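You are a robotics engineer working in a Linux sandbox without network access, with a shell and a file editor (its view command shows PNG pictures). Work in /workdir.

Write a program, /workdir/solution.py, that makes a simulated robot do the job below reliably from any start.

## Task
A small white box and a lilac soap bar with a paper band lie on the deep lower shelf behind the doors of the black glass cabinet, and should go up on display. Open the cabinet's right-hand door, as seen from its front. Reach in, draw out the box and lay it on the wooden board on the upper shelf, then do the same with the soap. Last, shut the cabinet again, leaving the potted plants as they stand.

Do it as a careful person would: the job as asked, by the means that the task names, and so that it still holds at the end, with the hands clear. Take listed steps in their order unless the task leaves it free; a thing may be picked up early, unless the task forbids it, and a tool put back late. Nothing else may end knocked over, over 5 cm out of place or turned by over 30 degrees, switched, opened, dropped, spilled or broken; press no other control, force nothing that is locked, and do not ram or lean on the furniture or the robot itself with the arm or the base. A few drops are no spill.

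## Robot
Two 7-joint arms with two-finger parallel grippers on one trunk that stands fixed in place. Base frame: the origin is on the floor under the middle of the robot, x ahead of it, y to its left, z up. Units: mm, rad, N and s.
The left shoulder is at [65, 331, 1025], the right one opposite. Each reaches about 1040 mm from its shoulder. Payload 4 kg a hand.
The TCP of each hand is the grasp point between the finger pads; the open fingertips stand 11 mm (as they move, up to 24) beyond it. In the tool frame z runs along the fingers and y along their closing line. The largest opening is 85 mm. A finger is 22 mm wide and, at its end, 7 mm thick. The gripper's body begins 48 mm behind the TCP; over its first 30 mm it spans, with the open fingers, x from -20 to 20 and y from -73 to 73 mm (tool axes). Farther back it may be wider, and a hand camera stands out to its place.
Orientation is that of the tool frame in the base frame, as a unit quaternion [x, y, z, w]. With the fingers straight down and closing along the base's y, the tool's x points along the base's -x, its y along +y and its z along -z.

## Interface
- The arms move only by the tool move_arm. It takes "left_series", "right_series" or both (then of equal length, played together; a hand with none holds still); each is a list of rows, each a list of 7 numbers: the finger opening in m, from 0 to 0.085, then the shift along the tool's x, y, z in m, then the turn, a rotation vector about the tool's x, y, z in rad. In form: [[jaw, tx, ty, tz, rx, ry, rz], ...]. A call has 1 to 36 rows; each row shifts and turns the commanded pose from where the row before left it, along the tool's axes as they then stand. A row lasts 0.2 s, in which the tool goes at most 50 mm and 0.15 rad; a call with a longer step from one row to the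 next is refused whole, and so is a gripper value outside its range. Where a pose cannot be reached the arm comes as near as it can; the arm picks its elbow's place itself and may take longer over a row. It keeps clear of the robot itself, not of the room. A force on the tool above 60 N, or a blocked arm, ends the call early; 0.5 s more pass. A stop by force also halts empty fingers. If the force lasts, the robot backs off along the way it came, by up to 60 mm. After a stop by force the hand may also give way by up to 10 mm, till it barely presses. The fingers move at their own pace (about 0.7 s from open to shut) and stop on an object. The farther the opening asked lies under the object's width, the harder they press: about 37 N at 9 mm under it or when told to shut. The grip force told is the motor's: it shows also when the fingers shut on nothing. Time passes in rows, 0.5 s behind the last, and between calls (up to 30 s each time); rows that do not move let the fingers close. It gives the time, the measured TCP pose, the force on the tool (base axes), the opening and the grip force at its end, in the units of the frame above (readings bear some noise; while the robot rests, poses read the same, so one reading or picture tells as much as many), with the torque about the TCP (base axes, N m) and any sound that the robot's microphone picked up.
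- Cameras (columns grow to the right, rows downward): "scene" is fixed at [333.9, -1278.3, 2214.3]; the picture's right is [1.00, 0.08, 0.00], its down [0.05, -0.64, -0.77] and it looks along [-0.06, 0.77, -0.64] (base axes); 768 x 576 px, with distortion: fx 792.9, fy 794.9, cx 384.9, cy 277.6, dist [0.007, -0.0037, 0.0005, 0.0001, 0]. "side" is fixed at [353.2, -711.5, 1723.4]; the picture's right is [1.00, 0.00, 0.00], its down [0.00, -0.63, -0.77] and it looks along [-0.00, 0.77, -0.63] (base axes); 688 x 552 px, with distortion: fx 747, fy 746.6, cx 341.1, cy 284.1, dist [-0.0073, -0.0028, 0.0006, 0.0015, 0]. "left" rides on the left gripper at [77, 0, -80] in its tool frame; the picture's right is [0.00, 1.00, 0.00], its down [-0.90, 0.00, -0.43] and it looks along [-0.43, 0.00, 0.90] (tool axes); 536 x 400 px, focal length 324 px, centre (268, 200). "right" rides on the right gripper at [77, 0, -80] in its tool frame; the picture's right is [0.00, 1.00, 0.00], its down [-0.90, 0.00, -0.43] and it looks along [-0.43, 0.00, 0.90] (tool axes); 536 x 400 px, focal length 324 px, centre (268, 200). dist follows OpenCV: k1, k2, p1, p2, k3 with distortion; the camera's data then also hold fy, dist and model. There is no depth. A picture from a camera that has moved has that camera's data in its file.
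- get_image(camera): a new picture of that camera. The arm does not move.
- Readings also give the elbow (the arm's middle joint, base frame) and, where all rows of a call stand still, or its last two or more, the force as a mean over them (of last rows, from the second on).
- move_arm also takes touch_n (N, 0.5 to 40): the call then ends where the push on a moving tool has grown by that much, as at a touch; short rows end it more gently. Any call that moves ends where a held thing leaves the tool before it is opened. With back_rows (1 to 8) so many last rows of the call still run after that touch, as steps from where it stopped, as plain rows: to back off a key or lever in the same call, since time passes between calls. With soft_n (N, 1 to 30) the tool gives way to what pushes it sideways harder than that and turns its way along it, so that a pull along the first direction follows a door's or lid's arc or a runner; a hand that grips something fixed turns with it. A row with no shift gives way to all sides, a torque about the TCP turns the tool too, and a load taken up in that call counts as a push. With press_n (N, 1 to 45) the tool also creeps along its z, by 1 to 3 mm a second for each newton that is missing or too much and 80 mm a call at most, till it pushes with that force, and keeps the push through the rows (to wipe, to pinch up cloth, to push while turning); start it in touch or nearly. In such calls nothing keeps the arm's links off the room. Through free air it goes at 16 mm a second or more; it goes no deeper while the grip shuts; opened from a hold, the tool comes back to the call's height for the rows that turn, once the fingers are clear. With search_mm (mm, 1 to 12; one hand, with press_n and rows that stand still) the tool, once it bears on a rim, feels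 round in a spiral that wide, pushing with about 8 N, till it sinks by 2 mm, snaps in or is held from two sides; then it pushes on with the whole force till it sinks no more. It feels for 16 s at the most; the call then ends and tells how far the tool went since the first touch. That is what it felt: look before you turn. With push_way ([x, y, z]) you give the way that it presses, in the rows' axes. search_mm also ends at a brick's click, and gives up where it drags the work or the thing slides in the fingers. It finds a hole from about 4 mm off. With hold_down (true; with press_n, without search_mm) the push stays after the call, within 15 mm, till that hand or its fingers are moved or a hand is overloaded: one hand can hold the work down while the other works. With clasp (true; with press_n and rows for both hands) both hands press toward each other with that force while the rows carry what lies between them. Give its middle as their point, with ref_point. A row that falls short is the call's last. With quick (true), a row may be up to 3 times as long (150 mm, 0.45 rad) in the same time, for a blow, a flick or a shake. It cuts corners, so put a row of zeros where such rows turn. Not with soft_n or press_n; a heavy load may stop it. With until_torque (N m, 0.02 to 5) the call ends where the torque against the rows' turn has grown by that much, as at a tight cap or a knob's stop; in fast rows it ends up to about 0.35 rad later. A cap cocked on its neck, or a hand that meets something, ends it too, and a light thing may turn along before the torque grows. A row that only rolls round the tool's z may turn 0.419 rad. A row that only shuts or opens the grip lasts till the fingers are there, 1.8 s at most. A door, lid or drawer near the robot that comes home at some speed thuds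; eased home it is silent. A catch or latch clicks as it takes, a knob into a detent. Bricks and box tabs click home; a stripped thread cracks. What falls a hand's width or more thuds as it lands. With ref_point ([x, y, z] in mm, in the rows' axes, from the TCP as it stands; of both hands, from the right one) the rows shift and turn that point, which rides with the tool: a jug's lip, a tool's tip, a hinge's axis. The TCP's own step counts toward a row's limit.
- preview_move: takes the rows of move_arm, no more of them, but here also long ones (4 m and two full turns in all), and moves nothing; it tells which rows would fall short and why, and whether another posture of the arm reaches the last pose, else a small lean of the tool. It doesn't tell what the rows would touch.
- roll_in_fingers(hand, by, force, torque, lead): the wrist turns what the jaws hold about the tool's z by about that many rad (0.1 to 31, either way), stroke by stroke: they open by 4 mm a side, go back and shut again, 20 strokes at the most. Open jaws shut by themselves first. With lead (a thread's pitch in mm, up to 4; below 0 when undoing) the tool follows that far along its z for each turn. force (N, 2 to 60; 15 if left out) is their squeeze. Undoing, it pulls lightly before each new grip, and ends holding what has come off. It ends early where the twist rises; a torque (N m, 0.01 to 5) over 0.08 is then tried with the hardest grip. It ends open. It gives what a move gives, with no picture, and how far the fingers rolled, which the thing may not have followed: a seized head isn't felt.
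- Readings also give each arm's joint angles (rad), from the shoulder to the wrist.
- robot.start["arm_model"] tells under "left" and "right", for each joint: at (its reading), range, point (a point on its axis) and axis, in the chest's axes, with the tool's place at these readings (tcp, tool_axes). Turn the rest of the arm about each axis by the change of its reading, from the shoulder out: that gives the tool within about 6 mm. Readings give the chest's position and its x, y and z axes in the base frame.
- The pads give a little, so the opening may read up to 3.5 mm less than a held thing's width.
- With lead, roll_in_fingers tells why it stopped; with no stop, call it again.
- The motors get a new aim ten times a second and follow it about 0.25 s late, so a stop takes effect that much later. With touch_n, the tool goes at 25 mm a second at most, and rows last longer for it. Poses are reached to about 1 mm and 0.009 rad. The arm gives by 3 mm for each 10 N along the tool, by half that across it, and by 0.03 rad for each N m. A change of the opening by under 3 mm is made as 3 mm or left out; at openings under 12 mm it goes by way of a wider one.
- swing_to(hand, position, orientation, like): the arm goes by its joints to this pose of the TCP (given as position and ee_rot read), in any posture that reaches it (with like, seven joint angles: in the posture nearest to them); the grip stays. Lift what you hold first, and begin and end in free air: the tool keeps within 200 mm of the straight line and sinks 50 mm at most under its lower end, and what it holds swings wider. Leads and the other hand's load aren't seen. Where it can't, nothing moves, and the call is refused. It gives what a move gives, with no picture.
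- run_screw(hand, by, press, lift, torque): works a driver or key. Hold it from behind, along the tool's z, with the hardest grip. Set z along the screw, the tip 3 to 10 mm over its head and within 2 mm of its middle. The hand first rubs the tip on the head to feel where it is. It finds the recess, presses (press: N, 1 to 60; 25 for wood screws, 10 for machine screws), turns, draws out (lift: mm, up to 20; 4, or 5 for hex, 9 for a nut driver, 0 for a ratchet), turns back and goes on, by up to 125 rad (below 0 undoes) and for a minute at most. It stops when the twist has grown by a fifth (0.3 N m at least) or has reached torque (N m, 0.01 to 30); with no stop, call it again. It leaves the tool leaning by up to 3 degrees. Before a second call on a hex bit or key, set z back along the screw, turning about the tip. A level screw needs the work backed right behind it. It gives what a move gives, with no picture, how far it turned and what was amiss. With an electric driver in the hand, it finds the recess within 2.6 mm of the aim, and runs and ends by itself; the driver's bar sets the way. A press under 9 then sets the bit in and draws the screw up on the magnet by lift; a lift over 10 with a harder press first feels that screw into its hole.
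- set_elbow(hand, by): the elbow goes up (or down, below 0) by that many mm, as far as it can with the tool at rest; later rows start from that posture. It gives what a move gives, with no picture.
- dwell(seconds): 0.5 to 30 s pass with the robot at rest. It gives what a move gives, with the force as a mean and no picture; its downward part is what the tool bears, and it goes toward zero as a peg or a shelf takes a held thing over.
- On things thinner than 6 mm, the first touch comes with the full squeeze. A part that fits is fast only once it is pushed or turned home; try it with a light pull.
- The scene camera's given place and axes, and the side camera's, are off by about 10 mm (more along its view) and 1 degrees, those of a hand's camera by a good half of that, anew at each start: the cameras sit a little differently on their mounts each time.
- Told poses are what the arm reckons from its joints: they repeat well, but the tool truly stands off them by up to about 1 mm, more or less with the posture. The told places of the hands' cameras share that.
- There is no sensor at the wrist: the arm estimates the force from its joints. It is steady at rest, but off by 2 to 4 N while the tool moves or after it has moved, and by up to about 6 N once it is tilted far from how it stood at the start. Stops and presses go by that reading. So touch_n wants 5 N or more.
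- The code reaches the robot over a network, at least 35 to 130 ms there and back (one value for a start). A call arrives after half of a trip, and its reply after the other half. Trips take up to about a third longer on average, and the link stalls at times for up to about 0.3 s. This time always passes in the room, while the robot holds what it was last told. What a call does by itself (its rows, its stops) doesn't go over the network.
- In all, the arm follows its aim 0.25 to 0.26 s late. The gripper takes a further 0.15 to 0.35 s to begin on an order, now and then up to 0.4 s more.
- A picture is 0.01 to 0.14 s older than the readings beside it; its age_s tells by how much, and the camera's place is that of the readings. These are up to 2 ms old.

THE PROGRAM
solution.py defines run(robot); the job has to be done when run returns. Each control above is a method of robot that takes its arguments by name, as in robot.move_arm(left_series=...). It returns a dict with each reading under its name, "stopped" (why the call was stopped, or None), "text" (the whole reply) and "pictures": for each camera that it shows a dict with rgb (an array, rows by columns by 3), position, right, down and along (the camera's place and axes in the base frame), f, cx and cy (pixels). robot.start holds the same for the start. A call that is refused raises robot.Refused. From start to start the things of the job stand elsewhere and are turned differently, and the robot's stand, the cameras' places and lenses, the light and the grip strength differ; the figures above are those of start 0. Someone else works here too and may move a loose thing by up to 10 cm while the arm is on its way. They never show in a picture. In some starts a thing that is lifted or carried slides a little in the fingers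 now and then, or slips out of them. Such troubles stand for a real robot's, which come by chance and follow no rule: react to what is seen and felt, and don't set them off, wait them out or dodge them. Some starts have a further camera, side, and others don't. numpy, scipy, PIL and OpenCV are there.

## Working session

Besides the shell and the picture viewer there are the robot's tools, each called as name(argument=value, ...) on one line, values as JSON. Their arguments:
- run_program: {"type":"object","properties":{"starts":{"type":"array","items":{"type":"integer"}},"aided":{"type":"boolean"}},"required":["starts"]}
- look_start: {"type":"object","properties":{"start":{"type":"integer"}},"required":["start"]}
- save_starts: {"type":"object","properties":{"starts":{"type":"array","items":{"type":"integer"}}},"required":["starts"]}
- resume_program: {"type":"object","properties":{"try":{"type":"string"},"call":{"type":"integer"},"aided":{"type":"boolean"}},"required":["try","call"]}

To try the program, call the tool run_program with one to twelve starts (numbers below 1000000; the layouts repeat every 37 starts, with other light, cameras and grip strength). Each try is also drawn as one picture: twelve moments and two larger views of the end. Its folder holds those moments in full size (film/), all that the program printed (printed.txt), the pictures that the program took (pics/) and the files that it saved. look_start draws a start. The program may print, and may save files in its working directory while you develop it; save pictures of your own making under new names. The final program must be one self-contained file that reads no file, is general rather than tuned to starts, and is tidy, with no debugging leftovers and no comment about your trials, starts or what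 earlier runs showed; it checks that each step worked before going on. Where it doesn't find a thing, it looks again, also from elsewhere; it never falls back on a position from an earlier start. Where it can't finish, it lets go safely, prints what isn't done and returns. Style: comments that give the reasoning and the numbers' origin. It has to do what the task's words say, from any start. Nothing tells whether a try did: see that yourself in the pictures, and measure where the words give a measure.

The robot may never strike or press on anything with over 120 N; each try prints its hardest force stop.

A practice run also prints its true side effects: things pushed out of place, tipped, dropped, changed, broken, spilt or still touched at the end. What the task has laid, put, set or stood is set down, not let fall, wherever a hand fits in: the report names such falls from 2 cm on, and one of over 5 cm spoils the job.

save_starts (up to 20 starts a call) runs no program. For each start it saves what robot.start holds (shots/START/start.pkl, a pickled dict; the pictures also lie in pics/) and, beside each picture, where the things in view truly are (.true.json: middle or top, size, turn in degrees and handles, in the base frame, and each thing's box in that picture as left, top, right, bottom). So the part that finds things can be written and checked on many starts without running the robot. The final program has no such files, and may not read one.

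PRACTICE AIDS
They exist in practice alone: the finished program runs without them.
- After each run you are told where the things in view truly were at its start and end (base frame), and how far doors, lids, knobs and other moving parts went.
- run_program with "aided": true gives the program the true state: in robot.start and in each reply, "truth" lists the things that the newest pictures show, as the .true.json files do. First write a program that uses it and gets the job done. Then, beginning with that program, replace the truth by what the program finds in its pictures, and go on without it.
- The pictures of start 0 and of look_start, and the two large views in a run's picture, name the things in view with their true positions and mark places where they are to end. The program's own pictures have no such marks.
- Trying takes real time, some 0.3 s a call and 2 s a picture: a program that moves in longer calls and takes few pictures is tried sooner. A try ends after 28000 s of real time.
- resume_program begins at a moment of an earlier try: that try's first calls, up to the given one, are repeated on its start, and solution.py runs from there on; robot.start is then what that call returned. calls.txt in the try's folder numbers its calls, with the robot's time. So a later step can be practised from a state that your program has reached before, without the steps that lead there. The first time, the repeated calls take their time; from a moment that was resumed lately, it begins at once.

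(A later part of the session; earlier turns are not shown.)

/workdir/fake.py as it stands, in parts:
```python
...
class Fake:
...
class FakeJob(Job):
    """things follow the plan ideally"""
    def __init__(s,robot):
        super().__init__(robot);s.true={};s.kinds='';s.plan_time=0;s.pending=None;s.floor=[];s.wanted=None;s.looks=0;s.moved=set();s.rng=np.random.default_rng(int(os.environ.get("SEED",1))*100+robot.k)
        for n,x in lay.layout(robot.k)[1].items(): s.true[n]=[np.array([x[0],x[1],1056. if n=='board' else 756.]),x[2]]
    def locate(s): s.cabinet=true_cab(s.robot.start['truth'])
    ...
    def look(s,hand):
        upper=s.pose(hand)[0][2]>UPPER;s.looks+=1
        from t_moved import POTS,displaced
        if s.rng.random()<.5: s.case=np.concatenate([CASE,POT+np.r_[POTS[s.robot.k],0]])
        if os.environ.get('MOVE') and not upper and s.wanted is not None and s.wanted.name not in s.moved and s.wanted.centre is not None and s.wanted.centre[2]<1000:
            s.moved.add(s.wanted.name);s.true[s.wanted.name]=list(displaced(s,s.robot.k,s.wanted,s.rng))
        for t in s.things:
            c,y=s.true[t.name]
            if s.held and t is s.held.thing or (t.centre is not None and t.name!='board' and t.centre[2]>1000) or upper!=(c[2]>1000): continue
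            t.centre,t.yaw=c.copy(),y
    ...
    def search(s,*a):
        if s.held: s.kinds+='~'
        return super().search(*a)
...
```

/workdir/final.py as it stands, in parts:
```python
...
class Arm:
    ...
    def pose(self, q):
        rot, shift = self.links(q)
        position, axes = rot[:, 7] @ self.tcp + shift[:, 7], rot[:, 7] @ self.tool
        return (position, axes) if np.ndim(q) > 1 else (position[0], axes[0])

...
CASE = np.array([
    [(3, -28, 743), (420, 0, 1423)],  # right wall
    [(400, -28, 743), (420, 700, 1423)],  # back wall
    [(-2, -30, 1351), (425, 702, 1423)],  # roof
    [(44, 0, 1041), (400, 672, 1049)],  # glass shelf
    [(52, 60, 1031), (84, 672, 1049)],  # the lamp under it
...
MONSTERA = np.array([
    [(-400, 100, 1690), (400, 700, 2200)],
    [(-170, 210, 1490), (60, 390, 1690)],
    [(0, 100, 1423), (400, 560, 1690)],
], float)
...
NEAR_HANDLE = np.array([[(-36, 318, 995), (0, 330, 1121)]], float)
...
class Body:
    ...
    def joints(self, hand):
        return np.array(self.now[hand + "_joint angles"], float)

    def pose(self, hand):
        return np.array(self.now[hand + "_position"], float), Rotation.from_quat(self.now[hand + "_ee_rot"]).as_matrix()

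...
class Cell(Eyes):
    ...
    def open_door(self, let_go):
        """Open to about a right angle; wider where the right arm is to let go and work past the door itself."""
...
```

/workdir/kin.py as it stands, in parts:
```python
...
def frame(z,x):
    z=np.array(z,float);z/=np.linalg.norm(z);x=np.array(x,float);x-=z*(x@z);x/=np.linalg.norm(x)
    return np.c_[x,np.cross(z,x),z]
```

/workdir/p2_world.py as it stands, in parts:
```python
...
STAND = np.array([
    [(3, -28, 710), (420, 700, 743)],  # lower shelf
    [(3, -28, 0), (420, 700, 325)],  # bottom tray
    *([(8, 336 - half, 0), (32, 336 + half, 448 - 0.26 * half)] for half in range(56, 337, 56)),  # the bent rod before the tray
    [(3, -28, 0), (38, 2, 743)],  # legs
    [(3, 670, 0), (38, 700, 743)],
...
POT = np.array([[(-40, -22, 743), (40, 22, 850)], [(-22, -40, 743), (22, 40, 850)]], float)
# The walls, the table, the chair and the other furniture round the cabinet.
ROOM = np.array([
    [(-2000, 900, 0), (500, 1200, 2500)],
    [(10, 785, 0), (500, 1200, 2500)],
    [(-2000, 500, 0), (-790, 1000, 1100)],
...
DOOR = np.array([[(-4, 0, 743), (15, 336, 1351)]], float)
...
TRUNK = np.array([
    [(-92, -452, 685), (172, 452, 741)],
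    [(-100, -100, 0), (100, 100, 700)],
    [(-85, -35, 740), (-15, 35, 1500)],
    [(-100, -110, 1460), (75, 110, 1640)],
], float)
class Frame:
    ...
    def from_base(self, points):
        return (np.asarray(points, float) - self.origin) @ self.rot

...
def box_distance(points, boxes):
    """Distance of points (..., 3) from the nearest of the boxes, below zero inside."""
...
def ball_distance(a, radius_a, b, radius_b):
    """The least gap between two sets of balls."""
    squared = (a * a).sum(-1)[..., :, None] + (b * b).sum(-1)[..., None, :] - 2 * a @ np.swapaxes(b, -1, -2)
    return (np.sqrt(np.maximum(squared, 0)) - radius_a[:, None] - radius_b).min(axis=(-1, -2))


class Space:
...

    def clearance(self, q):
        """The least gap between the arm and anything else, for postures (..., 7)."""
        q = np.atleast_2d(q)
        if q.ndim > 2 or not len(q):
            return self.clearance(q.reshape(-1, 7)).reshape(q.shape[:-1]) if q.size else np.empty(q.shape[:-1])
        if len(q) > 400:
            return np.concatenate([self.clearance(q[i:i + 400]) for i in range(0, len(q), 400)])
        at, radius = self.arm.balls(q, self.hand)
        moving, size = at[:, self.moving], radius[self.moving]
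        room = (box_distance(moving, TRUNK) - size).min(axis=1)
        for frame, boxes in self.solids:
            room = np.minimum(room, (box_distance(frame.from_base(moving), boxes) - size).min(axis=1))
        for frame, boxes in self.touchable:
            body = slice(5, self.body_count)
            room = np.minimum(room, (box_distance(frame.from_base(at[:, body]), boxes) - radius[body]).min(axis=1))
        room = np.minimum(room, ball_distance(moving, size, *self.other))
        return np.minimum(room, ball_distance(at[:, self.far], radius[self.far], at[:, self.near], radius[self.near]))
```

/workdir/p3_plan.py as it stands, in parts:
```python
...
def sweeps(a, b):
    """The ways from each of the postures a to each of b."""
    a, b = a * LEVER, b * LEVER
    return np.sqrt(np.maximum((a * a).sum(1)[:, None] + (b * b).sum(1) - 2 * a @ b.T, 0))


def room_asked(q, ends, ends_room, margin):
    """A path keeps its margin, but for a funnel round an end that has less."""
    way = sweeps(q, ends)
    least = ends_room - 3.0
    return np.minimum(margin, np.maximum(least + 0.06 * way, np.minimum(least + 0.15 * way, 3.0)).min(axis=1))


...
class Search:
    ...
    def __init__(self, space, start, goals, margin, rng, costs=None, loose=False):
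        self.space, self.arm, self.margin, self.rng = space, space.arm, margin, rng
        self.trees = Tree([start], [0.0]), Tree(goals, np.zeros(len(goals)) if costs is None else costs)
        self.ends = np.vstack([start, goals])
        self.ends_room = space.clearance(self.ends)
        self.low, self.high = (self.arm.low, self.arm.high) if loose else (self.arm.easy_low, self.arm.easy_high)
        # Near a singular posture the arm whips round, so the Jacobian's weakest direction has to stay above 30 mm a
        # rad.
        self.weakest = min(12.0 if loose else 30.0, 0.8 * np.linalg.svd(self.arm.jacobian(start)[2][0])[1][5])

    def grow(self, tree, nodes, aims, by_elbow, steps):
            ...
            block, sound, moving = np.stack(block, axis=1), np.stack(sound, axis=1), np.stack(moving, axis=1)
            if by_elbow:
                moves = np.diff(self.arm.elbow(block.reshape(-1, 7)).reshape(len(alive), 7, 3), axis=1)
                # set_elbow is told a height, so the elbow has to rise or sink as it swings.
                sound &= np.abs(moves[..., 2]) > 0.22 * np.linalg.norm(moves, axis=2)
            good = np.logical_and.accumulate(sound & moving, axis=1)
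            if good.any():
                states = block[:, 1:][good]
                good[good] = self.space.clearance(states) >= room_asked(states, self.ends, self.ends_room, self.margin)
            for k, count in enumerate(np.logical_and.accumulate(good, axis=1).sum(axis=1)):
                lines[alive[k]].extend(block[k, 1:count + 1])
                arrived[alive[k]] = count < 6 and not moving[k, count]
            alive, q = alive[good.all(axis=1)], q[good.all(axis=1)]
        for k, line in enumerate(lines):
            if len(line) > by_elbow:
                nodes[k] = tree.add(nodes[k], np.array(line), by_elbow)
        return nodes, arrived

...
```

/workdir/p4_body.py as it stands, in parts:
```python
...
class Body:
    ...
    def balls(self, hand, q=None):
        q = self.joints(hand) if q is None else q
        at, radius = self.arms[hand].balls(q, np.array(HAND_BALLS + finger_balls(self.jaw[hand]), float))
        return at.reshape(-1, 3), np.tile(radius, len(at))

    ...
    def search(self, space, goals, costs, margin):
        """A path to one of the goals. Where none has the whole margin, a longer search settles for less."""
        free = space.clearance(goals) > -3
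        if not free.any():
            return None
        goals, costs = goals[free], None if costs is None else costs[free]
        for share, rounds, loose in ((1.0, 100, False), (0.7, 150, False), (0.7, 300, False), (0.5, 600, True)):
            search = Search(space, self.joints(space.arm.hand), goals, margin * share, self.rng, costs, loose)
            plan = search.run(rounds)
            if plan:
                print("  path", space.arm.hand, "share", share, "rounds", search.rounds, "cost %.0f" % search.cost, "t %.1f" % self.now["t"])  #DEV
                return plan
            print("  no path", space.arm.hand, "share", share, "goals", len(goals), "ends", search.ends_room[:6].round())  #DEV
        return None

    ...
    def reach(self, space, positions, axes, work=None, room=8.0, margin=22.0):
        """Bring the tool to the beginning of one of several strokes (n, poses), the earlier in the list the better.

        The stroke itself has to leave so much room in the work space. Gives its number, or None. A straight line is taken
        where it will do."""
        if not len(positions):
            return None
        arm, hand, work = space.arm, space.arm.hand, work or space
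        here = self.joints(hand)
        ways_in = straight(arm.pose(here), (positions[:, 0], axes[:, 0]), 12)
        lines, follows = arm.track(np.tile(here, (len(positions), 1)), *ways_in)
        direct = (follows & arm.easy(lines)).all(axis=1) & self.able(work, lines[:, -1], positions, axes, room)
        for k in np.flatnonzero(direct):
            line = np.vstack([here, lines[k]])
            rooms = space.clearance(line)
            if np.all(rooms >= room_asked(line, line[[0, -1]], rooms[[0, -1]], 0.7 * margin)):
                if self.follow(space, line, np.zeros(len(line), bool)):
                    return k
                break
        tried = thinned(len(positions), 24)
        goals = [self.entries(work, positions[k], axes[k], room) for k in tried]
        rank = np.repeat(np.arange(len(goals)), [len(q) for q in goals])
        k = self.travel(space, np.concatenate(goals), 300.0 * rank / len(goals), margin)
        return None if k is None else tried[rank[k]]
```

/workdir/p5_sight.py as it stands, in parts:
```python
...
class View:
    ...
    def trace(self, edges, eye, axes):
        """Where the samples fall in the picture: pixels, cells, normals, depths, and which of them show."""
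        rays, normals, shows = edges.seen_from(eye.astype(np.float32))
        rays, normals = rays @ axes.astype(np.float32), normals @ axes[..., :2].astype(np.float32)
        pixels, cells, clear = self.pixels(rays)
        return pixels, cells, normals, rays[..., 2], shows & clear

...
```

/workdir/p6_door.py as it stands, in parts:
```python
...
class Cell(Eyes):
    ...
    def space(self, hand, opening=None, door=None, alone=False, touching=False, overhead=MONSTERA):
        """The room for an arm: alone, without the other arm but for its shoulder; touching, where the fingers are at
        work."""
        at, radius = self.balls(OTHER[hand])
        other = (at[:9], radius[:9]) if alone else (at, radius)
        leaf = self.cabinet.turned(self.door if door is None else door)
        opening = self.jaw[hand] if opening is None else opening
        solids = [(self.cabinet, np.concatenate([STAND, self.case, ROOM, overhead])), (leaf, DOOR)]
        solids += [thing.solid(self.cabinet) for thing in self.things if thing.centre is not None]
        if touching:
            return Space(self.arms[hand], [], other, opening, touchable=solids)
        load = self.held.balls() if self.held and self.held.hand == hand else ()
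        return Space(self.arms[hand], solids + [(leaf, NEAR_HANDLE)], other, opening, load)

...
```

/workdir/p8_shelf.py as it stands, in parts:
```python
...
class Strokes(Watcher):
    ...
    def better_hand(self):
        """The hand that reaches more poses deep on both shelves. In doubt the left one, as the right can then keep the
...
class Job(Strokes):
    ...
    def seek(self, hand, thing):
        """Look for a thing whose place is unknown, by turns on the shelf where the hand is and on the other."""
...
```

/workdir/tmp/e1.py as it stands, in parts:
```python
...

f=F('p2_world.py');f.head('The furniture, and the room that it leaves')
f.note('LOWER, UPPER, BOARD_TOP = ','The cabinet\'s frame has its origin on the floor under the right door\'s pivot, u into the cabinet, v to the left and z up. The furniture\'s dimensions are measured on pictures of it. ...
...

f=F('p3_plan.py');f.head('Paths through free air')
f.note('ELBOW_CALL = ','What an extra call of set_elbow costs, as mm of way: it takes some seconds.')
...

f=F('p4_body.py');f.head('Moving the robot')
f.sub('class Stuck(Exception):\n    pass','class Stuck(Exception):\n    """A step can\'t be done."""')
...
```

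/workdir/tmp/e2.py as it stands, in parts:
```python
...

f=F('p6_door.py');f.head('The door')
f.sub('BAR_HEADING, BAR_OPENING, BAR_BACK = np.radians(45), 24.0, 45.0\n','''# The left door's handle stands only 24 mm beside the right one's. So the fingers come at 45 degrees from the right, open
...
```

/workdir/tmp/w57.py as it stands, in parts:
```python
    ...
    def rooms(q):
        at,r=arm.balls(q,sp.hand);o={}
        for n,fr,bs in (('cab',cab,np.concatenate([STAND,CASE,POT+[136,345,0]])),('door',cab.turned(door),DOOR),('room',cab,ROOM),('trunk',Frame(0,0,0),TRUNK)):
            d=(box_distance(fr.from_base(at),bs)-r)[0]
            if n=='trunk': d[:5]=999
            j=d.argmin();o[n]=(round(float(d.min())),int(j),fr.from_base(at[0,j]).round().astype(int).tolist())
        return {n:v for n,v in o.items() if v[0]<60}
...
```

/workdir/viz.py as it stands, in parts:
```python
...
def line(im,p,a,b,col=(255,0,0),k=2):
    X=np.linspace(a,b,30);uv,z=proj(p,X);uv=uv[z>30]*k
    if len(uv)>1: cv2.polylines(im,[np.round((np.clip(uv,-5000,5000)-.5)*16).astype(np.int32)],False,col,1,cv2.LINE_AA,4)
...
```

View /workdir/tmp/s.png

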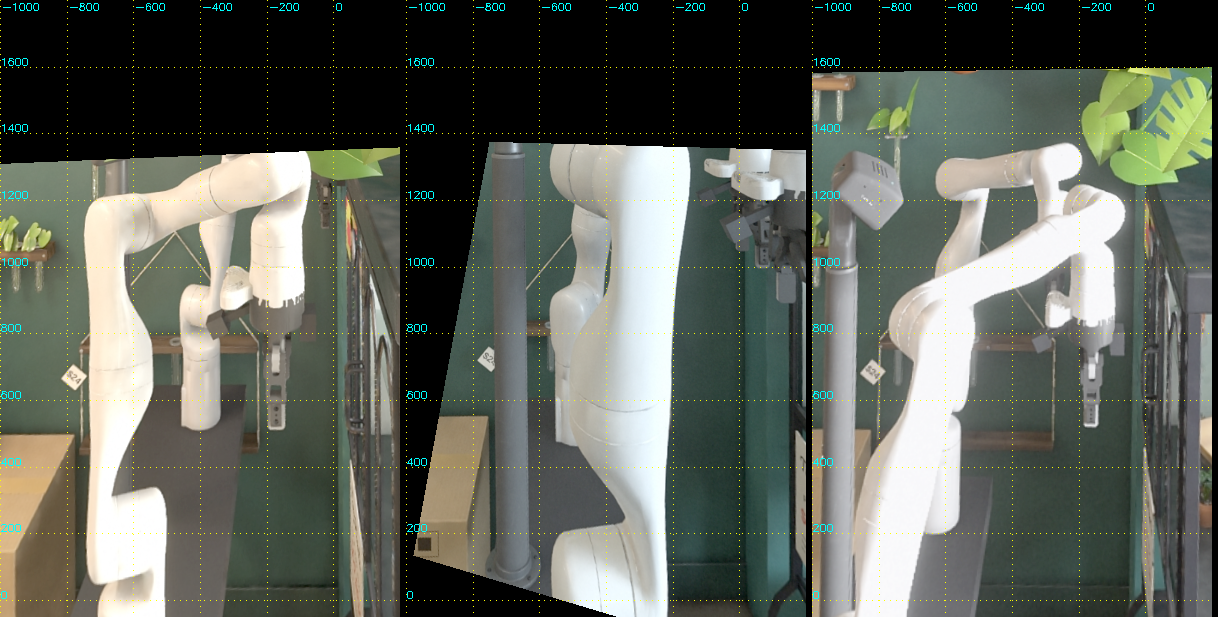

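```bash
cd /workdir && cat > tmp/e4.py <<'EOF'
def sub(f,a,b):
    s=open(f).read();assert s.count(a)==1,(f,a,s.count(a));open(f,'w').write(s.replace(a,b))
sub('p2_world.py','''# The walls, the table, the chair and the other furniture round the cabinet.
ROOM = np.array([
    [(-2000, 900, 0), (500, 1200, 2500)],
''','''# The walls with the racks that hang on them, the table, the chair and the other furniture round the cabinet.
ROOM = np.array([
    [(-2000, 950, 0), (500, 1200, 2500)],
    [(-2000, 900, 0), (500, 1200, 1120)],
    [(-2000, 900, 0), (-680, 1200, 2500)],
''')
s=open('p2_world.py').read();i=s.index('    def clearance(self, q):')
s=s[:i]+'''    def gaps(self, q):
        """For postures (n, 7): the arm's least gaps to the trunk, each group of solids, the other arm and itself."""
        at, radius = self.arm.balls(q, self.hand)
        moving, size, body = at[:, self.moving], radius[self.moving], slice(5, self.body_count)
        gaps = [box_distance(moving, TRUNK) - size]
        gaps += [box_distance(frame.from_base(moving), boxes) - size for frame, boxes in self.solids]
        gaps += [box_distance(frame.from_base(at[:, body]), boxes) - radius[body] for frame, boxes in self.touchable]
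        own = ball_distance(at[:, self.far], radius[self.far], at[:, self.near], radius[self.near])
        return np.transpose([gap.min(axis=1) for gap in gaps] + [ball_distance(moving, size, *self.other), own])

    def clearance(self, q):
        """The least gap between the arm and anything else, for postures (..., 7)."""
        postures = np.reshape(q, (-1, 7))
        parts = [self.gaps(postures[i:i + 400]).min(axis=1) for i in range(0, len(postures), 400)]
        return np.concatenate(parts + [[]]).reshape(np.atleast_2d(q).shape[:-1])
'''
open('p2_world.py','w').write(s)
sub('p3_plan.py','''def room_asked(q, ends, ends_room, margin):
    """A path keeps its margin, but for a funnel round an end that has less."""
    way = sweeps(q, ends)
    least = ends_room - 3.0
    return np.minimum(margin, np.maximum(least + 0.06 * way, np.minimum(least + 0.15 * way, 3.0)).min(axis=1))
''','''def gaps_asked(q, ends, ends_gaps, margin):
    """A path keeps its margin, but for a funnel round an end that has less.

    However tight an end is on one obstacle, the path stays 5 mm off those that its ends are clear of."""
    way, least = sweeps(q, ends), ends_gaps.min(axis=1) - 3.0
    funnel = np.maximum(least + 0.06 * way, np.minimum(least + 0.15 * way, 3.0)).min(axis=1, keepdims=True)
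    return np.maximum(np.minimum(margin, funnel), np.minimum(ends_gaps.min(axis=0) - 3.0, 5.0))
''')
sub('p3_plan.py','self.ends_room = space.clearance(self.ends)','self.ends_gaps = space.gaps(self.ends)')
sub('p3_plan.py','''                good[good] = self.space.clearance(states) >= room_asked(states, self.ends, self.ends_room, self.margin)
''','''                asked = gaps_asked(states, self.ends, self.ends_gaps, self.margin)
                good[good] = (self.space.gaps(states) >= asked).all(axis=1)
''')
sub('p4_body.py','search.ends_room[:6].round()','search.ends_gaps[0].round(), search.ends_gaps[1:6].min(axis=1).round()')
sub('p4_body.py','''            rooms = space.clearance(line)
            if np.all(rooms >= room_asked(line, line[[0, -1]], rooms[[0, -1]], 0.7 * margin)):
''','''            gaps = space.gaps(line)
            if np.all(gaps >= gaps_asked(line, line[[0, -1]], gaps[[0, -1]], 0.7 * margin)):
''')
sub('p6_door.py','''        solids = [(self.cabinet, np.concatenate([STAND, self.case, ROOM, overhead])), (leaf, DOOR)]
''','''        solids = [(self.cabinet, np.concatenate(boxes)) for boxes in ((STAND, self.case), (ROOM, overhead))] + [(leaf, DOOR)]
''')
EOF
python3 tmp/e4.py && grep -n "room_asked\|ends_room" *.py | grep -v "^final\|^solution"; cat lay.py | head -20; grep -n "POTS" fake.py; df -h /workdir | tail -1
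```

```text
import viz,numpy as np
from dev import *
def layout(k):
    T=viz.truth(k);cab=true_cab(T);o={}
    for n in ('box','soap','board'):
        t=[t for t in T if n in t['name']]
        if t:
            t=t[0];c=cab.from_base(t['centre']);o[n]=(c[0],c[1],np.radians((t['yaw']-round(np.degrees(cab.yaw))+90)%180-90))
    return cab,o
if __name__=='__main__':
  for k in range(37):
    cab,o=layout(k)
    print(k,cab.origin[:2],int(round(np.degrees(cab.yaw))),*['%s %3d %3d %4d'%(n,x[0],x[1],round(np.degrees(x[2]))) for n,x in o.items()],sep=' | ')
  for k in range(37):
    s=viz.load(k);print(k,np.array(s['left_joint angles']).round(1),np.array(s['right_joint angles']).round(1))
52:        from t_moved import POTS,displaced
53:        if s.rng.random()<.5: s.case=np.concatenate([CASE,POT+np.r_[POTS[s.robot.k],0]])
/dev/vda        252G  3.3G   78G   5% /
```

save_starts(starts=[2035,2036,2037,2038,2039,2040,2041,2042,2043,2044,2045,2046,2047,2048,2049,2050,2051,2052,2053,2054])

```text
shots/2035: start.pkl, pics/000_scene.true.json, pics/000_right.true.json, pics/000_left.true.json, pics/000_side.true.json
shots/2036: start.pkl, pics/000_scene.true.json, pics/000_right.true.json, pics/000_left.true.json, pics/000_side.true.json
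shots/2037: start.pkl, pics/000_scene.true.json, pics/000_right.true.json, pics/000_left.true.json, pics/000_side.true.json
shots/2038: start.pkl, pics/000_scene.true.json, pics/000_right.true.json, pics/000_left.true.json, pics/000_side.true.json
shots/2039: start.pkl, pics/000_scene.true.json, pics/000_right.true.json, pics/000_left.true.json, pics/000_side.true.json
shots/2040: start.pkl, pics/000_scene.true.json, pics/000_right.true.json, pics/000_left.true.json, pics/000_side.true.json
shots/2041: start.pkl, pics/000_scene.true.json, pics/000_right.true.json, pics/000_left.true.json, pics/000_side.true.json
shots/2042: start.pkl, pics/000_scene.true.json, pics/000_right.true.json, pics/000_left.true.json, pics/000_side.true.json
shots/2043: start.pkl, pics/000_scene.true.json, pics/000_right.true.json, pics/000_left.true.json, pics/000_side.true.json
shots/2044: start.pkl, pics/000_scene.true.json, pics/000_right.true.json, pics/000_left.true.json, pics/000_side.true.json
shots/2045: start.pkl, pics/000_scene.true.json, pics/000_right.true.json, pics/000_left.true.json, pics/000_side.true.json
shots/2046: start.pkl, pics/000_scene.true.json, pics/000_right.true.json, pics/000_left.true.json, pics/000_side.true.json
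shots/2047: start.pkl, pics/000_scene.true.json, pics/000_right.true.json, pics/000_left.true.json, pics/000_side.true.json
shots/2048: start.pkl, pics/000_scene.true.json, pics/000_right.true.json, pics/000_left.true.json, pics/000_side.true.json
shots/2049: start.pkl, pics/000_scene.true.json, pics/000_right.true.json, pics/000_left.true.json, pics/000_side.true.json
shots/2050: start.pkl, pics/000_scene.true.json, pics/000_right.true.json, pics/000_left.true.json, pics/000_side.true.json
shots/2051: start.pkl, pics/000_scene.true.json, pics/000_right.true.json, pics/000_left.true.json, pics/000_side.true.json
shots/2052: start.pkl, pics/000_scene.true.json, pics/000_right.true.json, pics/000_left.true.json, pics/000_side.true.json
shots/2053: start.pkl, pics/000_scene.true.json, pics/000_right.true.json, pics/000_left.true.json, pics/000_side.true.json
shots/2054: start.pkl, pics/000_scene.true.json, pics/000_right.true.json, pics/000_left.true.json, pics/000_side.true.json
```

save_starts(starts=[2055,2056,2057,2058,2059,2060,2061,2062,2063,2064,2065,2066,2067,2068,2069,2070,2071,2072,2073,2074])

```text
shots/2055: start.pkl, pics/000_scene.true.json, pics/000_right.true.json, pics/000_left.true.json, pics/000_side.true.json
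shots/2056: start.pkl, pics/000_scene.true.json, pics/000_right.true.json, pics/000_left.true.json, pics/000_side.true.json
shots/2057: start.pkl, pics/000_scene.true.json, pics/000_right.true.json, pics/000_left.true.json, pics/000_side.true.json
shots/2058: start.pkl, pics/000_scene.true.json, pics/000_right.true.json, pics/000_left.true.json, pics/000_side.true.json
shots/2059: start.pkl, pics/000_scene.true.json, pics/000_right.true.json, pics/000_left.true.json, pics/000_side.true.json
shots/2060: start.pkl, pics/000_scene.true.json, pics/000_right.true.json, pics/000_left.true.json, pics/000_side.true.json
shots/2061: start.pkl, pics/000_scene.true.json, pics/000_right.true.json, pics/000_left.true.json, pics/000_side.true.json
shots/2062: start.pkl, pics/000_scene.true.json, pics/000_right.true.json, pics/000_left.true.json, pics/000_side.true.json
shots/2063: start.pkl, pics/000_scene.true.json, pics/000_right.true.json, pics/000_left.true.json, pics/000_side.true.json
shots/2064: start.pkl, pics/000_scene.true.json, pics/000_right.true.json, pics/000_left.true.json, pics/000_side.true.json
shots/2065: start.pkl, pics/000_scene.true.json, pics/000_right.true.json, pics/000_left.true.json, pics/000_side.true.json
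shots/2066: start.pkl, pics/000_scene.true.json, pics/000_right.true.json, pics/000_left.true.json, pics/000_side.true.json
shots/2067: start.pkl, pics/000_scene.true.json, pics/000_right.true.json, pics/000_left.true.json, pics/000_side.true.json
shots/2068: start.pkl, pics/000_scene.true.json, pics/000_right.true.json, pics/000_left.true.json
shots/2069: start.pkl, pics/000_scene.true.json, pics/000_right.true.json, pics/000_left.true.json, pics/000_side.true.json
shots/2070: start.pkl, pics/000_scene.true.json, pics/000_right.true.json, pics/000_left.true.json, pics/000_side.true.json
shots/2071: start.pkl, pics/000_scene.true.json, pics/000_right.true.json, pics/000_left.true.json, pics/000_side.true.json
shots/2072: start.pkl, pics/000_scene.true.json, pics/000_right.true.json, pics/000_left.true.json, pics/000_side.true.json
shots/2073: start.pkl, pics/000_scene.true.json, pics/000_right.true.json, pics/000_left.true.json, pics/000_side.true.json
shots/2074: start.pkl, pics/000_scene.true.json, pics/000_right.true.json, pics/000_left.true.json, pics/000_side.true.json
```

save_starts(starts=[2075,2076,2077,2078,2079,2080,2081,2082,2083,2084,2085,2086,2087,2088,2089,2090,2091,2092,2093,2094])

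```text
shots/2075: start.pkl, pics/000_scene.true.json, pics/000_right.true.json, pics/000_left.true.json, pics/000_side.true.json
shots/2076: start.pkl, pics/000_scene.true.json, pics/000_right.true.json, pics/000_left.true.json, pics/000_side.true.json
shots/2077: start.pkl, pics/000_scene.true.json, pics/000_right.true.json, pics/000_left.true.json, pics/000_side.true.json
shots/2078: start.pkl, pics/000_scene.true.json, pics/000_right.true.json, pics/000_left.true.json, pics/000_side.true.json
shots/2079: start.pkl, pics/000_scene.true.json, pics/000_right.true.json, pics/000_left.true.json, pics/000_side.true.json
shots/2080: start.pkl, pics/000_scene.true.json, pics/000_right.true.json, pics/000_left.true.json, pics/000_side.true.json
shots/2081: start.pkl, pics/000_scene.true.json, pics/000_right.true.json, pics/000_left.true.json, pics/000_side.true.json
shots/2082: start.pkl, pics/000_scene.true.json, pics/000_right.true.json, pics/000_left.true.json, pics/000_side.true.json
shots/2083: start.pkl, pics/000_scene.true.json, pics/000_right.true.json, pics/000_left.true.json, pics/000_side.true.json
shots/2084: start.pkl, pics/000_scene.true.json, pics/000_right.true.json, pics/000_left.true.json, pics/000_side.true.json
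shots/2085: start.pkl, pics/000_scene.true.json, pics/000_right.true.json, pics/000_left.true.json, pics/000_side.true.json
shots/2086: start.pkl, pics/000_scene.true.json, pics/000_right.true.json, pics/000_left.true.json, pics/000_side.true.json
shots/2087: start.pkl, pics/000_scene.true.json, pics/000_right.true.json, pics/000_left.true.json, pics/000_side.true.json
shots/2088: start.pkl, pics/000_scene.true.json, pics/000_right.true.json, pics/000_left.true.json, pics/000_side.true.json
shots/2089: start.pkl, pics/000_scene.true.json, pics/000_right.true.json, pics/000_left.true.json, pics/000_side.true.json
shots/2090: start.pkl, pics/000_scene.true.json, pics/000_right.true.json, pics/000_left.true.json, pics/000_side.true.json
shots/2091: start.pkl, pics/000_scene.true.json, pics/000_right.true.json, pics/000_left.true.json, pics/000_side.true.json
shots/2092: start.pkl, pics/000_scene.true.json, pics/000_right.true.json, pics/000_left.true.json, pics/000_side.true.json
shots/2093: start.pkl, pics/000_scene.true.json, pics/000_right.true.json, pics/000_left.true.json, pics/000_side.true.json
shots/2094: start.pkl, pics/000_scene.true.json, pics/000_right.true.json, pics/000_left.true.json, pics/000_side.true.json
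```

save_starts(starts=[2095,2096,2097,2098,2099,2100,2101,2102,2103,2104,2105,2106,2107,2108,2109,2110,2111,2112,2113,2114])

```text
shots/2095: start.pkl, pics/000_scene.true.json, pics/000_right.true.json, pics/000_left.true.json, pics/000_side.true.json
shots/2096: start.pkl, pics/000_scene.true.json, pics/000_right.true.json, pics/000_left.true.json, pics/000_side.true.json
shots/2097: start.pkl, pics/000_scene.true.json, pics/000_right.true.json, pics/000_left.true.json, pics/000_side.true.json
shots/2098: start.pkl, pics/000_scene.true.json, pics/000_right.true.json, pics/000_left.true.json, pics/000_side.true.json
shots/2099: start.pkl, pics/000_scene.true.json, pics/000_right.true.json, pics/000_left.true.json, pics/000_side.true.json
shots/2100: start.pkl, pics/000_scene.true.json, pics/000_right.true.json, pics/000_left.true.json, pics/000_side.true.json
shots/2101: start.pkl, pics/000_scene.true.json, pics/000_right.true.json, pics/000_left.true.json, pics/000_side.true.json
shots/2102: start.pkl, pics/000_scene.true.json, pics/000_right.true.json, pics/000_left.true.json, pics/000_side.true.json
shots/2103: start.pkl, pics/000_scene.true.json, pics/000_right.true.json, pics/000_left.true.json, pics/000_side.true.json
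shots/2104: start.pkl, pics/000_scene.true.json, pics/000_right.true.json, pics/000_left.true.json, pics/000_side.true.json
shots/2105: start.pkl, pics/000_scene.true.json, pics/000_right.true.json, pics/000_left.true.json, pics/000_side.true.json
shots/2106: start.pkl, pics/000_scene.true.json, pics/000_right.true.json, pics/000_left.true.json, pics/000_side.true.json
shots/2107: start.pkl, pics/000_scene.true.json, pics/000_right.true.json, pics/000_left.true.json, pics/000_side.true.json
shots/2108: start.pkl, pics/000_scene.true.json, pics/000_right.true.json, pics/000_left.true.json, pics/000_side.true.json
shots/2109: start.pkl, pics/000_scene.true.json, pics/000_right.true.json, pics/000_left.true.json, pics/000_side.true.json
shots/2110: start.pkl, pics/000_scene.true.json, pics/000_right.true.json, pics/000_left.true.json, pics/000_side.true.json
shots/2111: start.pkl, pics/000_scene.true.json, pics/000_right.true.json, pics/000_left.true.json, pics/000_side.true.json
shots/2112: start.pkl, pics/000_scene.true.json, pics/000_right.true.json, pics/000_left.true.json, pics/000_side.true.json
shots/2113: start.pkl, pics/000_scene.true.json, pics/000_right.true.json, pics/000_left.true.json, pics/000_side.true.json
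shots/2114: start.pkl, pics/000_scene.true.json, pics/000_right.true.json, pics/000_left.true.json, pics/000_side.true.json
```

save_starts(starts=[2115,2116,2117,2118,2119,2120,2121,2122,2123,2124,2125,2126,2127,2128,2129,2130,2131,2132,2133,2134])

```text
shots/2115: start.pkl, pics/000_scene.true.json, pics/000_right.true.json, pics/000_left.true.json, pics/000_side.true.json
shots/2116: start.pkl, pics/000_scene.true.json, pics/000_right.true.json, pics/000_left.true.json, pics/000_side.true.json
shots/2117: start.pkl, pics/000_scene.true.json, pics/000_right.true.json, pics/000_left.true.json, pics/000_side.true.json
shots/2118: start.pkl, pics/000_scene.true.json, pics/000_right.true.json, pics/000_left.true.json, pics/000_side.true.json
shots/2119: start.pkl, pics/000_scene.true.json, pics/000_right.true.json, pics/000_left.true.json, pics/000_side.true.json
shots/2120: start.pkl, pics/000_scene.true.json, pics/000_right.true.json, pics/000_left.true.json, pics/000_side.true.json
shots/2121: start.pkl, pics/000_scene.true.json, pics/000_right.true.json, pics/000_left.true.json, pics/000_side.true.json
shots/2122: start.pkl, pics/000_scene.true.json, pics/000_right.true.json, pics/000_left.true.json, pics/000_side.true.json
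shots/2123: start.pkl, pics/000_scene.true.json, pics/000_right.true.json, pics/000_left.true.json, pics/000_side.true.json
shots/2124: start.pkl, pics/000_scene.true.json, pics/000_right.true.json, pics/000_left.true.json, pics/000_side.true.json
shots/2125: start.pkl, pics/000_scene.true.json, pics/000_right.true.json, pics/000_left.true.json, pics/000_side.true.json
shots/2126: start.pkl, pics/000_scene.true.json, pics/000_right.true.json, pics/000_left.true.json, pics/000_side.true.json
shots/2127: start.pkl, pics/000_scene.true.json, pics/000_right.true.json, pics/000_left.true.json, pics/000_side.true.json
shots/2128: start.pkl, pics/000_scene.true.json, pics/000_right.true.json, pics/000_left.true.json, pics/000_side.true.json
shots/2129: start.pkl, pics/000_scene.true.json, pics/000_right.true.json, pics/000_left.true.json, pics/000_side.true.json
shots/2130: start.pkl, pics/000_scene.true.json, pics/000_right.true.json, pics/000_left.true.json, pics/000_side.true.json
shots/2131: start.pkl, pics/000_scene.true.json, pics/000_right.true.json, pics/000_left.true.json, pics/000_side.true.json
shots/2132: start.pkl, pics/000_scene.true.json, pics/000_right.true.json, pics/000_left.true.json, pics/000_side.true.json
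shots/2133: start.pkl, pics/000_scene.true.json, pics/000_right.true.json, pics/000_left.true.json, pics/000_side.true.json
shots/2134: start.pkl, pics/000_scene.true.json, pics/000_right.true.json, pics/000_left.true.json, pics/000_side.true.json
```

save_starts(starts=[2135,2136,2137,2138,2139,2140,2141,2142,2143,2144,2145,2146,2147,2148,2149,2150,2151,2152,2153,2154])

```text
shots/2135: start.pkl, pics/000_scene.true.json, pics/000_right.true.json, pics/000_left.true.json, pics/000_side.true.json
shots/2136: start.pkl, pics/000_scene.true.json, pics/000_right.true.json, pics/000_left.true.json, pics/000_side.true.json
shots/2137: start.pkl, pics/000_scene.true.json, pics/000_right.true.json, pics/000_left.true.json, pics/000_side.true.json
shots/2138: start.pkl, pics/000_scene.true.json, pics/000_right.true.json, pics/000_left.true.json, pics/000_side.true.json
shots/2139: start.pkl, pics/000_scene.true.json, pics/000_right.true.json, pics/000_left.true.json, pics/000_side.true.json
shots/2140: start.pkl, pics/000_scene.true.json, pics/000_right.true.json, pics/000_left.true.json, pics/000_side.true.json
shots/2141: start.pkl, pics/000_scene.true.json, pics/000_right.true.json, pics/000_left.true.json, pics/000_side.true.json
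shots/2142: start.pkl, pics/000_scene.true.json, pics/000_right.true.json, pics/000_left.true.json, pics/000_side.true.json
shots/2143: start.pkl, pics/000_scene.true.json, pics/000_right.true.json, pics/000_left.true.json, pics/000_side.true.json
shots/2144: start.pkl, pics/000_scene.true.json, pics/000_right.true.json, pics/000_left.true.json, pics/000_side.true.json
shots/2145: start.pkl, pics/000_scene.true.json, pics/000_right.true.json, pics/000_left.true.json, pics/000_side.true.json
shots/2146: start.pkl, pics/000_scene.true.json, pics/000_right.true.json, pics/000_left.true.json, pics/000_side.true.json
shots/2147: start.pkl, pics/000_scene.true.json, pics/000_right.true.json, pics/000_left.true.json, pics/000_side.true.json
shots/2148: start.pkl, pics/000_scene.true.json, pics/000_right.true.json, pics/000_left.true.json, pics/000_side.true.json
shots/2149: start.pkl, pics/000_scene.true.json, pics/000_right.true.json, pics/000_left.true.json, pics/000_side.true.json
shots/2150: start.pkl, pics/000_scene.true.json, pics/000_right.true.json, pics/000_left.true.json, pics/000_side.true.json
shots/2151: start.pkl, pics/000_scene.true.json, pics/000_right.true.json, pics/000_left.true.json, pics/000_side.true.json
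shots/2152: start.pkl, pics/000_scene.true.json, pics/000_right.true.json, pics/000_left.true.json, pics/000_side.true.json
shots/2153: start.pkl, pics/000_scene.true.json, pics/000_right.true.json, pics/000_left.true.json, pics/000_side.true.json
shots/2154: start.pkl, pics/000_scene.true.json, pics/000_right.true.json, pics/000_left.true.json, pics/000_side.true.json
```

```bash
cd /workdir && sed -i 's/POTS\[s.robot.k\]/POTS[s.robot.k%37]/; s/displaced(s,s.robot.k,/displaced(s,s.robot.k%37,/; s/lay.layout(robot.k)/lay.layout(robot.k%37)/' fake.py && cat > tmp/startgaps.py <<'EOF'
import viz,fake,os,numpy as np
from p8_shelf import *
np.set_printoptions(suppress=True,precision=2,linewidth=200)
ks=sorted(int(k) for k in os.listdir('shots'))
names=['trunk','cab','room','door','handle','other','own'];low={}
for k in ks:
    r=fake.Fake(k);j=fake.FakeJob(r);j.locate()
    for h in ('left','right'):
        g=j.space(h,overhead=MONSTERA[:1]).gaps(j.joints(h)[None])[0]
        at,rad=j.balls(h);m=(box_distance(j.cabinet.from_base(at),MONSTERA[1:])-rad).min()
        for n,x in zip(names+['monst'],list(g)+[m]):
            if x<10: low.setdefault((h,n),[]).append((int(round(x)),k,k%37))
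for key,v in low.items(): print(key,len(v),sorted(v)[:8])
print(len(ks))
EOF
export OMP_NUM_THREADS=1; PYTHONPATH=$PYTHONPATH:. python3 tmp/startgaps.py; cat t_cab.py
```

```text
('left', 'monst') 91 [(-79, 13, 13), (-78, 3, 3), (-78, 2053, 18), (-78, 2063, 28), (-78, 2065, 30), (-78, 2090, 18), (-78, 2121, 12), (-78, 2131, 22)]
('left', 'cab') 44 [(-20, 2053, 18), (-19, 3, 3), (-19, 2090, 18), (-18, 2146, 0), (-14, 2038, 3), (-13, 20, 20), (-12, 2079, 7), (-10, 2149, 3)]
('left', 'door') 12 [(-5, 28, 28), (-4, 2053, 18), (-3, 2090, 18), (-2, 3, 3), (2, 2146, 0), (4, 2060, 25), (4, 2136, 27), (5, 2096, 24)]
('right', 'cab') 6 [(-4, 4, 4), (-4, 2076, 4), (-3, 2037, 2), (-1, 2154, 8), (7, 2108, 36), (10, 1153, 6)]
('right', 'door') 5 [(-10, 4, 4), (-5, 2076, 4), (0, 2108, 36), (1, 2037, 2), (3, 1153, 6)]
('left', 'trunk') 7 [(-3, 19, 19), (-3, 2081, 9), (-2, 9, 9), (-2, 2044, 9), (-2, 2054, 19), (-2, 2091, 19), (-1, 2128, 19)]
('left', 'room') 6 [(1, 2145, 36), (4, 1079, 6), (4, 1109, 36), (6, 110, 36), (10, 1072, 36), (10, 1153, 6)]
173
import sys,viz,data,time,pickle
from t_pad import *
def arm_clouds(st,q,skip=None):
    out=[]
    for h in ('left','right'):
        a=Arm(st,h);at,r=a.balls(q[h],np.array(HAND_BALLS+finger_balls(85.),float));at=at[0]
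        if h!=skip: out.append(at[:,None]+BALL*(r[:,None,None]+8))
    return np.concatenate(out)
def startviews(k):
    st=viz.load(k);q={h:np.array(st[h+'_joint angles']) for h in ('left','right')};V={};rng=np.random.default_rng(0)
    for c in ('scene','side'):
        v=V[c]=View(st['pictures'][c]);v.hide(arm_clouds(st,q))
    for h in ('left','right'):
        v,ed,eye,axes=startpad(st,h);e,_,t=mount_error([(v,ed,eye,axes)],rng);v.eye,v.axes=corrected(v.eye,v.axes,e);v.pad=t[0,0]/t[0,1]
        R=Rotation.from_quat(st[h+'_ee_rot']).as_matrix();v.hide(finger_hulls(85.)@R.T+st[h+'_position']);v.hide(arm_clouds(st,q,h));V[h]=v
    return V,viz.cabpose(viz.truth(k))
if __name__=='__main__':
    np.set_printoptions(suppress=True,linewidth=200)
    use=sys.argv[1].split(',')
    for k in list(map(int,sys.argv[2:])) or range(37):
        V,T=startviews(k);rng=np.random.default_rng(0);t=time.time()
        for c,v in V.items(): v.doubt=np.array([7,7,14,.01,.01,.01]) if c[0]=='s' else np.array([1,1,1,.004,.004,.004])
        p,sd,tally=find_cabinet([V[c] for c in use],rng);H=Frame(*T).to_base(HANDLE)
        print(k,np.r_[p[:2]-H[:2],np.degrees(p[2]-T[2])].round(1),np.r_[sd[:2],np.degrees(sd[2])].round(1),' '.join(f'{a}/{b}={a/max(b,1):.2f}' for a,b in tally),round(time.time()-t,1),flush=True)
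```

```bash
cd /workdir && cat > tmp/startgaps2.py <<'EOF'
import viz,fake,sys,numpy as np
from p8_shelf import *
np.set_printoptions(suppress=True,precision=2,linewidth=200)
B=np.concatenate([STAND,CASE,DOOR,NEAR_HANDLE])
for a in sys.argv[1:]:
    h={'l':'left','r':'right'}[a[0]];k=int(a[1:]);r=fake.Fake(k);j=fake.FakeJob(r);j.locate()
    at,rad=j.balls(h);c=j.cabinet.from_base(at);g=np.array([box_distance(c,b[None])-rad for b in B]);n=len(j.arms[h].ball_link);p,R=j.pose(h)
    print(a,'tcp',j.cabinet.from_base(p).round(),'tool x',(R[:,0]@j.cabinet.rot).round(1))
    for i in np.argsort(g.min(axis=0))[:3]:
        print('    ball',i,'tool' if i>=n else 'link %d'%j.arms[h].ball_link[i],((at[i]-p)@R).round(),rad[i],'at',c[i].round(),'gap %.0f'%g[:,i].min(),B[g[:,i].argmin()].ravel())
EOF
PYTHONPATH=$PYTHONPATH:. python3 tmp/startgaps2.py l2053 l2146 l20 l2079 l28 r4 r2037
```

```text
l2053 tcp [ -55.  357. 1218.] tool x [-1.  0.  0.]
    ball 35 tool [-45.  -0. -95.] 26.0 at [ -10.  357. 1313.] gap -20 [  -4.  336.  743.   15.  700. 1351.]
    ball 36 tool [ -45.   -0. -115.] 22.0 at [ -10.  357. 1333.] gap -16 [  -4.  336.  743.   15.  700. 1351.]
    ball 29 tool [   0.   -0. -128.] 42.0 at [ -55.  357. 1346.] gap 9 [  -4.  336.  743.   15.  700. 1351.]
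l2146 tcp [ -57.  363. 1219.] tool x [-1. -0. -0.]
    ball 35 tool [-45.  -0. -95.] 26.0 at [ -12.  363. 1314.] gap -18 [  -4.  336.  743.   15.  700. 1351.]
    ball 36 tool [ -45.    0. -115.] 22.0 at [ -12.  363. 1334.] gap -14 [  -4.  336.  743.   15.  700. 1351.]
    ball 29 tool [  -0.   -0. -128.] 42.0 at [ -57.  363. 1347.] gap 11 [  -4.  336.  743.   15.  700. 1351.]
l20 tcp [ 99. 166. 450.] tool x [-0.5  0.3 -0.8]
    ball 33 tool [ 77.   0. -80.] 24.0 at [ 28. 249. 430.] gap -13 [  8.   224.     0.    32.   448.   418.88]
    ball 10 link 5 [ -16.    3. -309.] 40.0 at [-24. 386. 629.] gap 1 [  0. 420. 415.  10. 655. 715.]
    ball 9 link 5 [  16.   -3. -309.] 40.0 at [-43. 393. 605.] gap 11 [  0. 420. 415.  10. 655. 715.]
l2079 tcp [100. 165. 451.] tool x [-0.5  0.3 -0.8]
    ball 33 tool [ 77.  -0. -80.] 24.0 at [ 29. 248. 431.] gap -12 [  8.   224.     0.    32.   448.   418.88]
    ball 10 link 5 [ -16.    3. -309.] 40.0 at [-24. 386. 630.] gap 1 [  0. 420. 415.  10. 655. 715.]
    ball 9 link 5 [  16.   -3. -309.] 40.0 at [-43. 393. 605.] gap 10 [  0. 420. 415.  10. 655. 715.]
l28 tcp [ 31. 283. 450.] tool x [-0.5  0.3 -0.8]
    ball 8 link 3 [-283. -133. -265.] 50.0 at [-49. 302. 852.] gap -5 [  -4.    0.  743.   15.  336. 1351.]
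    ball 28 link 6 [  -0.    0. -170.] 42.0 at [-42. 406. 542.] gap 2 [  0. 420. 415.  10. 655. 715.]
    ball 17 link 3 [-280. -118. -318.] 52.0 at [-62. 350. 875.] gap 6 [  -4.  336.  743.   15.  700. 1351.]
r4 tcp [ -64.   -4. 1217.] tool x [-1.  0. -0.]
    ball 35 tool [-45.  -0. -95.] 26.0 at [ -19.   -5. 1312.] gap -10 [  -4.    0.  743.   15.  336. 1351.]
    ball 36 tool [ -45.    0. -115.] 22.0 at [ -19.   -5. 1332.] gap -6 [  -4.    0.  743.   15.  336. 1351.]
    ball 29 tool [   0.   -0. -128.] 42.0 at [ -64.   -5. 1345.] gap 18 [  -4.    0.  743.   15.  336. 1351.]
r2037 tcp [ -65.  -22. 1218.] tool x [-1. -0.  0.]
    ball 35 tool [-45.  -0. -95.] 26.0 at [ -20.  -22. 1313.] gap -3 [   3.  -28.  743.  420.    0. 1423.]
    ball 36 tool [ -45.   -0. -115.] 22.0 at [ -20.  -22. 1333.] gap 1 [   3.  -28.  743.  420.    0. 1423.]
    ball 28 link 6 [  -0.   -0. -170.] 42.0 at [ -65.  -22. 1388.] gap 21 [  -2.  -30. 1351.  425.  702. 1423.]
```

```bash
cd /workdir && cat > tmp/e5.py <<'EOF'
def sub(f,a,b):
    s=open(f).read();assert s.count(a)==1,(f,a,s.count(a));open(f,'w').write(s.replace(a,b))
sub('p2_world.py','''"""For postures (n, 7): the arm's least gaps to the trunk, each group of solids, the other arm and itself."""''','''"""For postures (n, 7): each ball's gap to the trunk and to each group of solids, and the least gaps to the arms."""''')
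sub('p2_world.py','''np.transpose([gap.min(axis=1) for gap in gaps] + [ball_distance(moving, size, *self.other), own])''','''np.column_stack(gaps + [ball_distance(moving, size, *self.other), own])''')
sub('p3_plan.py','''    However tight an end is on one obstacle, the path stays 5 mm off those that its ends are clear of."""''','''    The model is a little too big, so an arm may even begin inside it. That excuses only the gaps that are tight at an
    end; all others stay 5 mm wide at least."""''')
sub('p4_body.py','search.ends_gaps[0].round(), search.ends_gaps[1:6].min(axis=1).round()','search.ends_gaps[:6].min(axis=1).round()')
EOF
python3 tmp/e5.py; cat > t_first.py <<'EOF'
"""Only the opening of the job (to the first two looks) from many start postures; reports searches that failed and the least gaps of non-excused balls."""
import sys,fake,time,io,contextlib,traceback,numpy as np
from p8_shelf import *
class J(fake.FakeJob):
    worst=(99,'');
    def send(s,hand,*a,**k):
        n=len(s.robot.trace);sp=s.space(hand,overhead=MONSTERA[:1]);free=not k.get('loaded') and not s.at_door or hand=='left';r=super().send(hand,*a,**k)
        if free and not k:
            Q=np.array([q for h,q in s.robot.trace[n:]]);g=sp.gaps(Q)
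            if not hasattr(s,'g0'): s.g0={}
            g0=s.g0.setdefault(hand,s.space(hand,overhead=MONSTERA[:1],door=0.).gaps(np.array(s.robot.start[hand+'_joint angles'])[None])[0])
            nb=sp.moving.sum();m=min(4*nb,len(g0));d=(g[:,:m]-np.minimum(g0[:m],8)+8)
            if hand=='right': d[:,[i for i in range(m) if i%nb>=nb-14]]=99
            i=np.unravel_index(d.argmin(),d.shape)
            if d.min()<s.worst[0]: s.worst=(round(d.min()),hand,['trunk','cab','room','door'][i[1]//nb],'ball',int(i[1]%nb),'gap',round(g[i]),'t',round(s.now['t']))
        return r
for k in map(int,sys.argv[1:]):
    r=fake.Fake(k);t=time.time();buf=io.StringIO();j=J(r);res='ok'
    try:
        with contextlib.redirect_stdout(buf):
            j.locate();hand=j.better_hand();j.open_door(hand=='right');j.seek(hand,j.board)
    except Exception as e: res=repr(e)[:80]
    o=buf.getvalue();open(f'tmp/first{k}.txt','w').write(o)
    print(k,k%37,res,'nopath',o.count('no path'),'seek',o.count('seeking'),'door %.0f'%np.degrees(j.door),'sim %.0f cpu %.0f'%(r.now['t'],time.time()-t),*j.worst,flush=True)
EOF
export OMP_NUM_THREADS=1; (python3 t_first.py 110 1079 1109 2145 2053 2090 2146 2079 28 4 2037 2044 > tmp/f1.txt 2>&1 &  python3 t_first.py 3 20 2038 2149 2060 2136 2076 2154 2108 1153 2081 1035 > tmp/f2.txt 2>&1; wait); cat tmp/f1.txt tmp/f2.txt
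```

```text
110 36 ok nopath 2 seek 1 door 60 sim 44 cpu 11 12 left cab ball 30 gap 12 t 30
1079 6 ok nopath 1 seek 1 door 60 sim 40 cpu 8 9 left cab ball 30 gap 9 t 26
1109 36 ok nopath 0 seek 1 door 55 sim 31 cpu 4 10 left room ball 30 gap 10 t 22
2145 36 ok nopath 0 seek 1 door 60 sim 35 cpu 3 6 left cab ball 30 gap 6 t 22
2053 18 ok nopath 0 seek 1 door 90 sim 47 cpu 6 11 left door ball 31 gap 3 t 2
2090 18 ok nopath 0 seek 1 door 90 sim 37 cpu 6 11 left door ball 31 gap 4 t 2
2146 0 ok nopath 0 seek 1 door 90 sim 40 cpu 6 11 left door ball 30 gap 5 t 2
2079 7 ok nopath 0 seek 1 door 90 sim 41 cpu 5 19 left cab ball 28 gap -1 t 2
28 28 ok nopath 0 seek 1 door 90 sim 41 cpu 5 8 left cab ball 47 gap 8 t 2
4 4 ok nopath 0 seek 1 door 90 sim 38 cpu 6 12 right door ball 31 gap -2 t 6
2037 2 ok nopath 0 seek 1 door 90 sim 31 cpu 4 15 right door ball 30 gap 8 t 6
2044 9 ok nopath 0 seek 1 door 90 sim 43 cpu 5 9 left cab ball 46 gap 6 t 5
3 3 ok nopath 0 seek 1 door 90 sim 44 cpu 6 11 left door ball 31 gap 6 t 2
20 20 ok nopath 0 seek 1 door 90 sim 29 cpu 3 13 left cab ball 28 gap -8 t 2
2038 3 ok nopath 0 seek 1 door 90 sim 56 cpu 7 15 left door ball 30 gap 15 t 2
2149 3 ok nopath 0 seek 1 door 90 sim 46 cpu 5 16 left cab ball 31 gap 1 t 2
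2060 25 ok nopath 0 seek 1 door 90 sim 39 cpu 3 16 left cab ball 49 gap 10 t 2
2136 27 ok nopath 0 seek 1 door 90 sim 37 cpu 3 16 left cab ball 49 gap 10 t 2
2076 4 ok nopath 0 seek 1 door 90 sim 29 cpu 5 8 right door ball 31 gap -1 t 8
2154 8 ok nopath 0 seek 1 door 90 sim 42 cpu 6 6 right door ball 30 gap 6 t 7
2108 36 ok nopath 1 seek 1 door 60 sim 40 cpu 6 13 left cab ball 30 gap 13 t 21
1153 6 ok nopath 2 seek 1 door 60 sim 39 cpu 10 10 right door ball 30 gap 5 t 2
2081 9 ok nopath 0 seek 1 door 90 sim 52 cpu 6 12 left cab ball 44 gap 7 t 5
1035 36 ok nopath 0 seek 1 door 55 sim 30 cpu 3 13 left trunk ball 14 gap 13 t 30
```

```bash
cd /workdir && cat tmp/first110.txt | grep -v "^door " | cut -c1-150; printf "import sys;sys.path.insert(0,'/workdir')\nfrom devjob import run\n" > solution.py
```

```text
coverage {'left': np.int64(86), 'right': np.int64(0)}
  path right share 1.0 rounds 44 cost 2983 t 0.0
   elbow 19 miss 24
way 59.99999999999999 [ 0.96  -1.    -0.015]
handle 8.0 [0. 0. 0.]
  seeking board (-30, 180, 1175)
  no path left share 1.0 goals 718 ends [ 6. 17. 17. 14. 37. 37.]
  no path left share 0.7 goals 718 ends [ 6. 17. 17. 14. 37. 37.]
  path left share 0.7 rounds 59 cost 2602 t 28.5
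```

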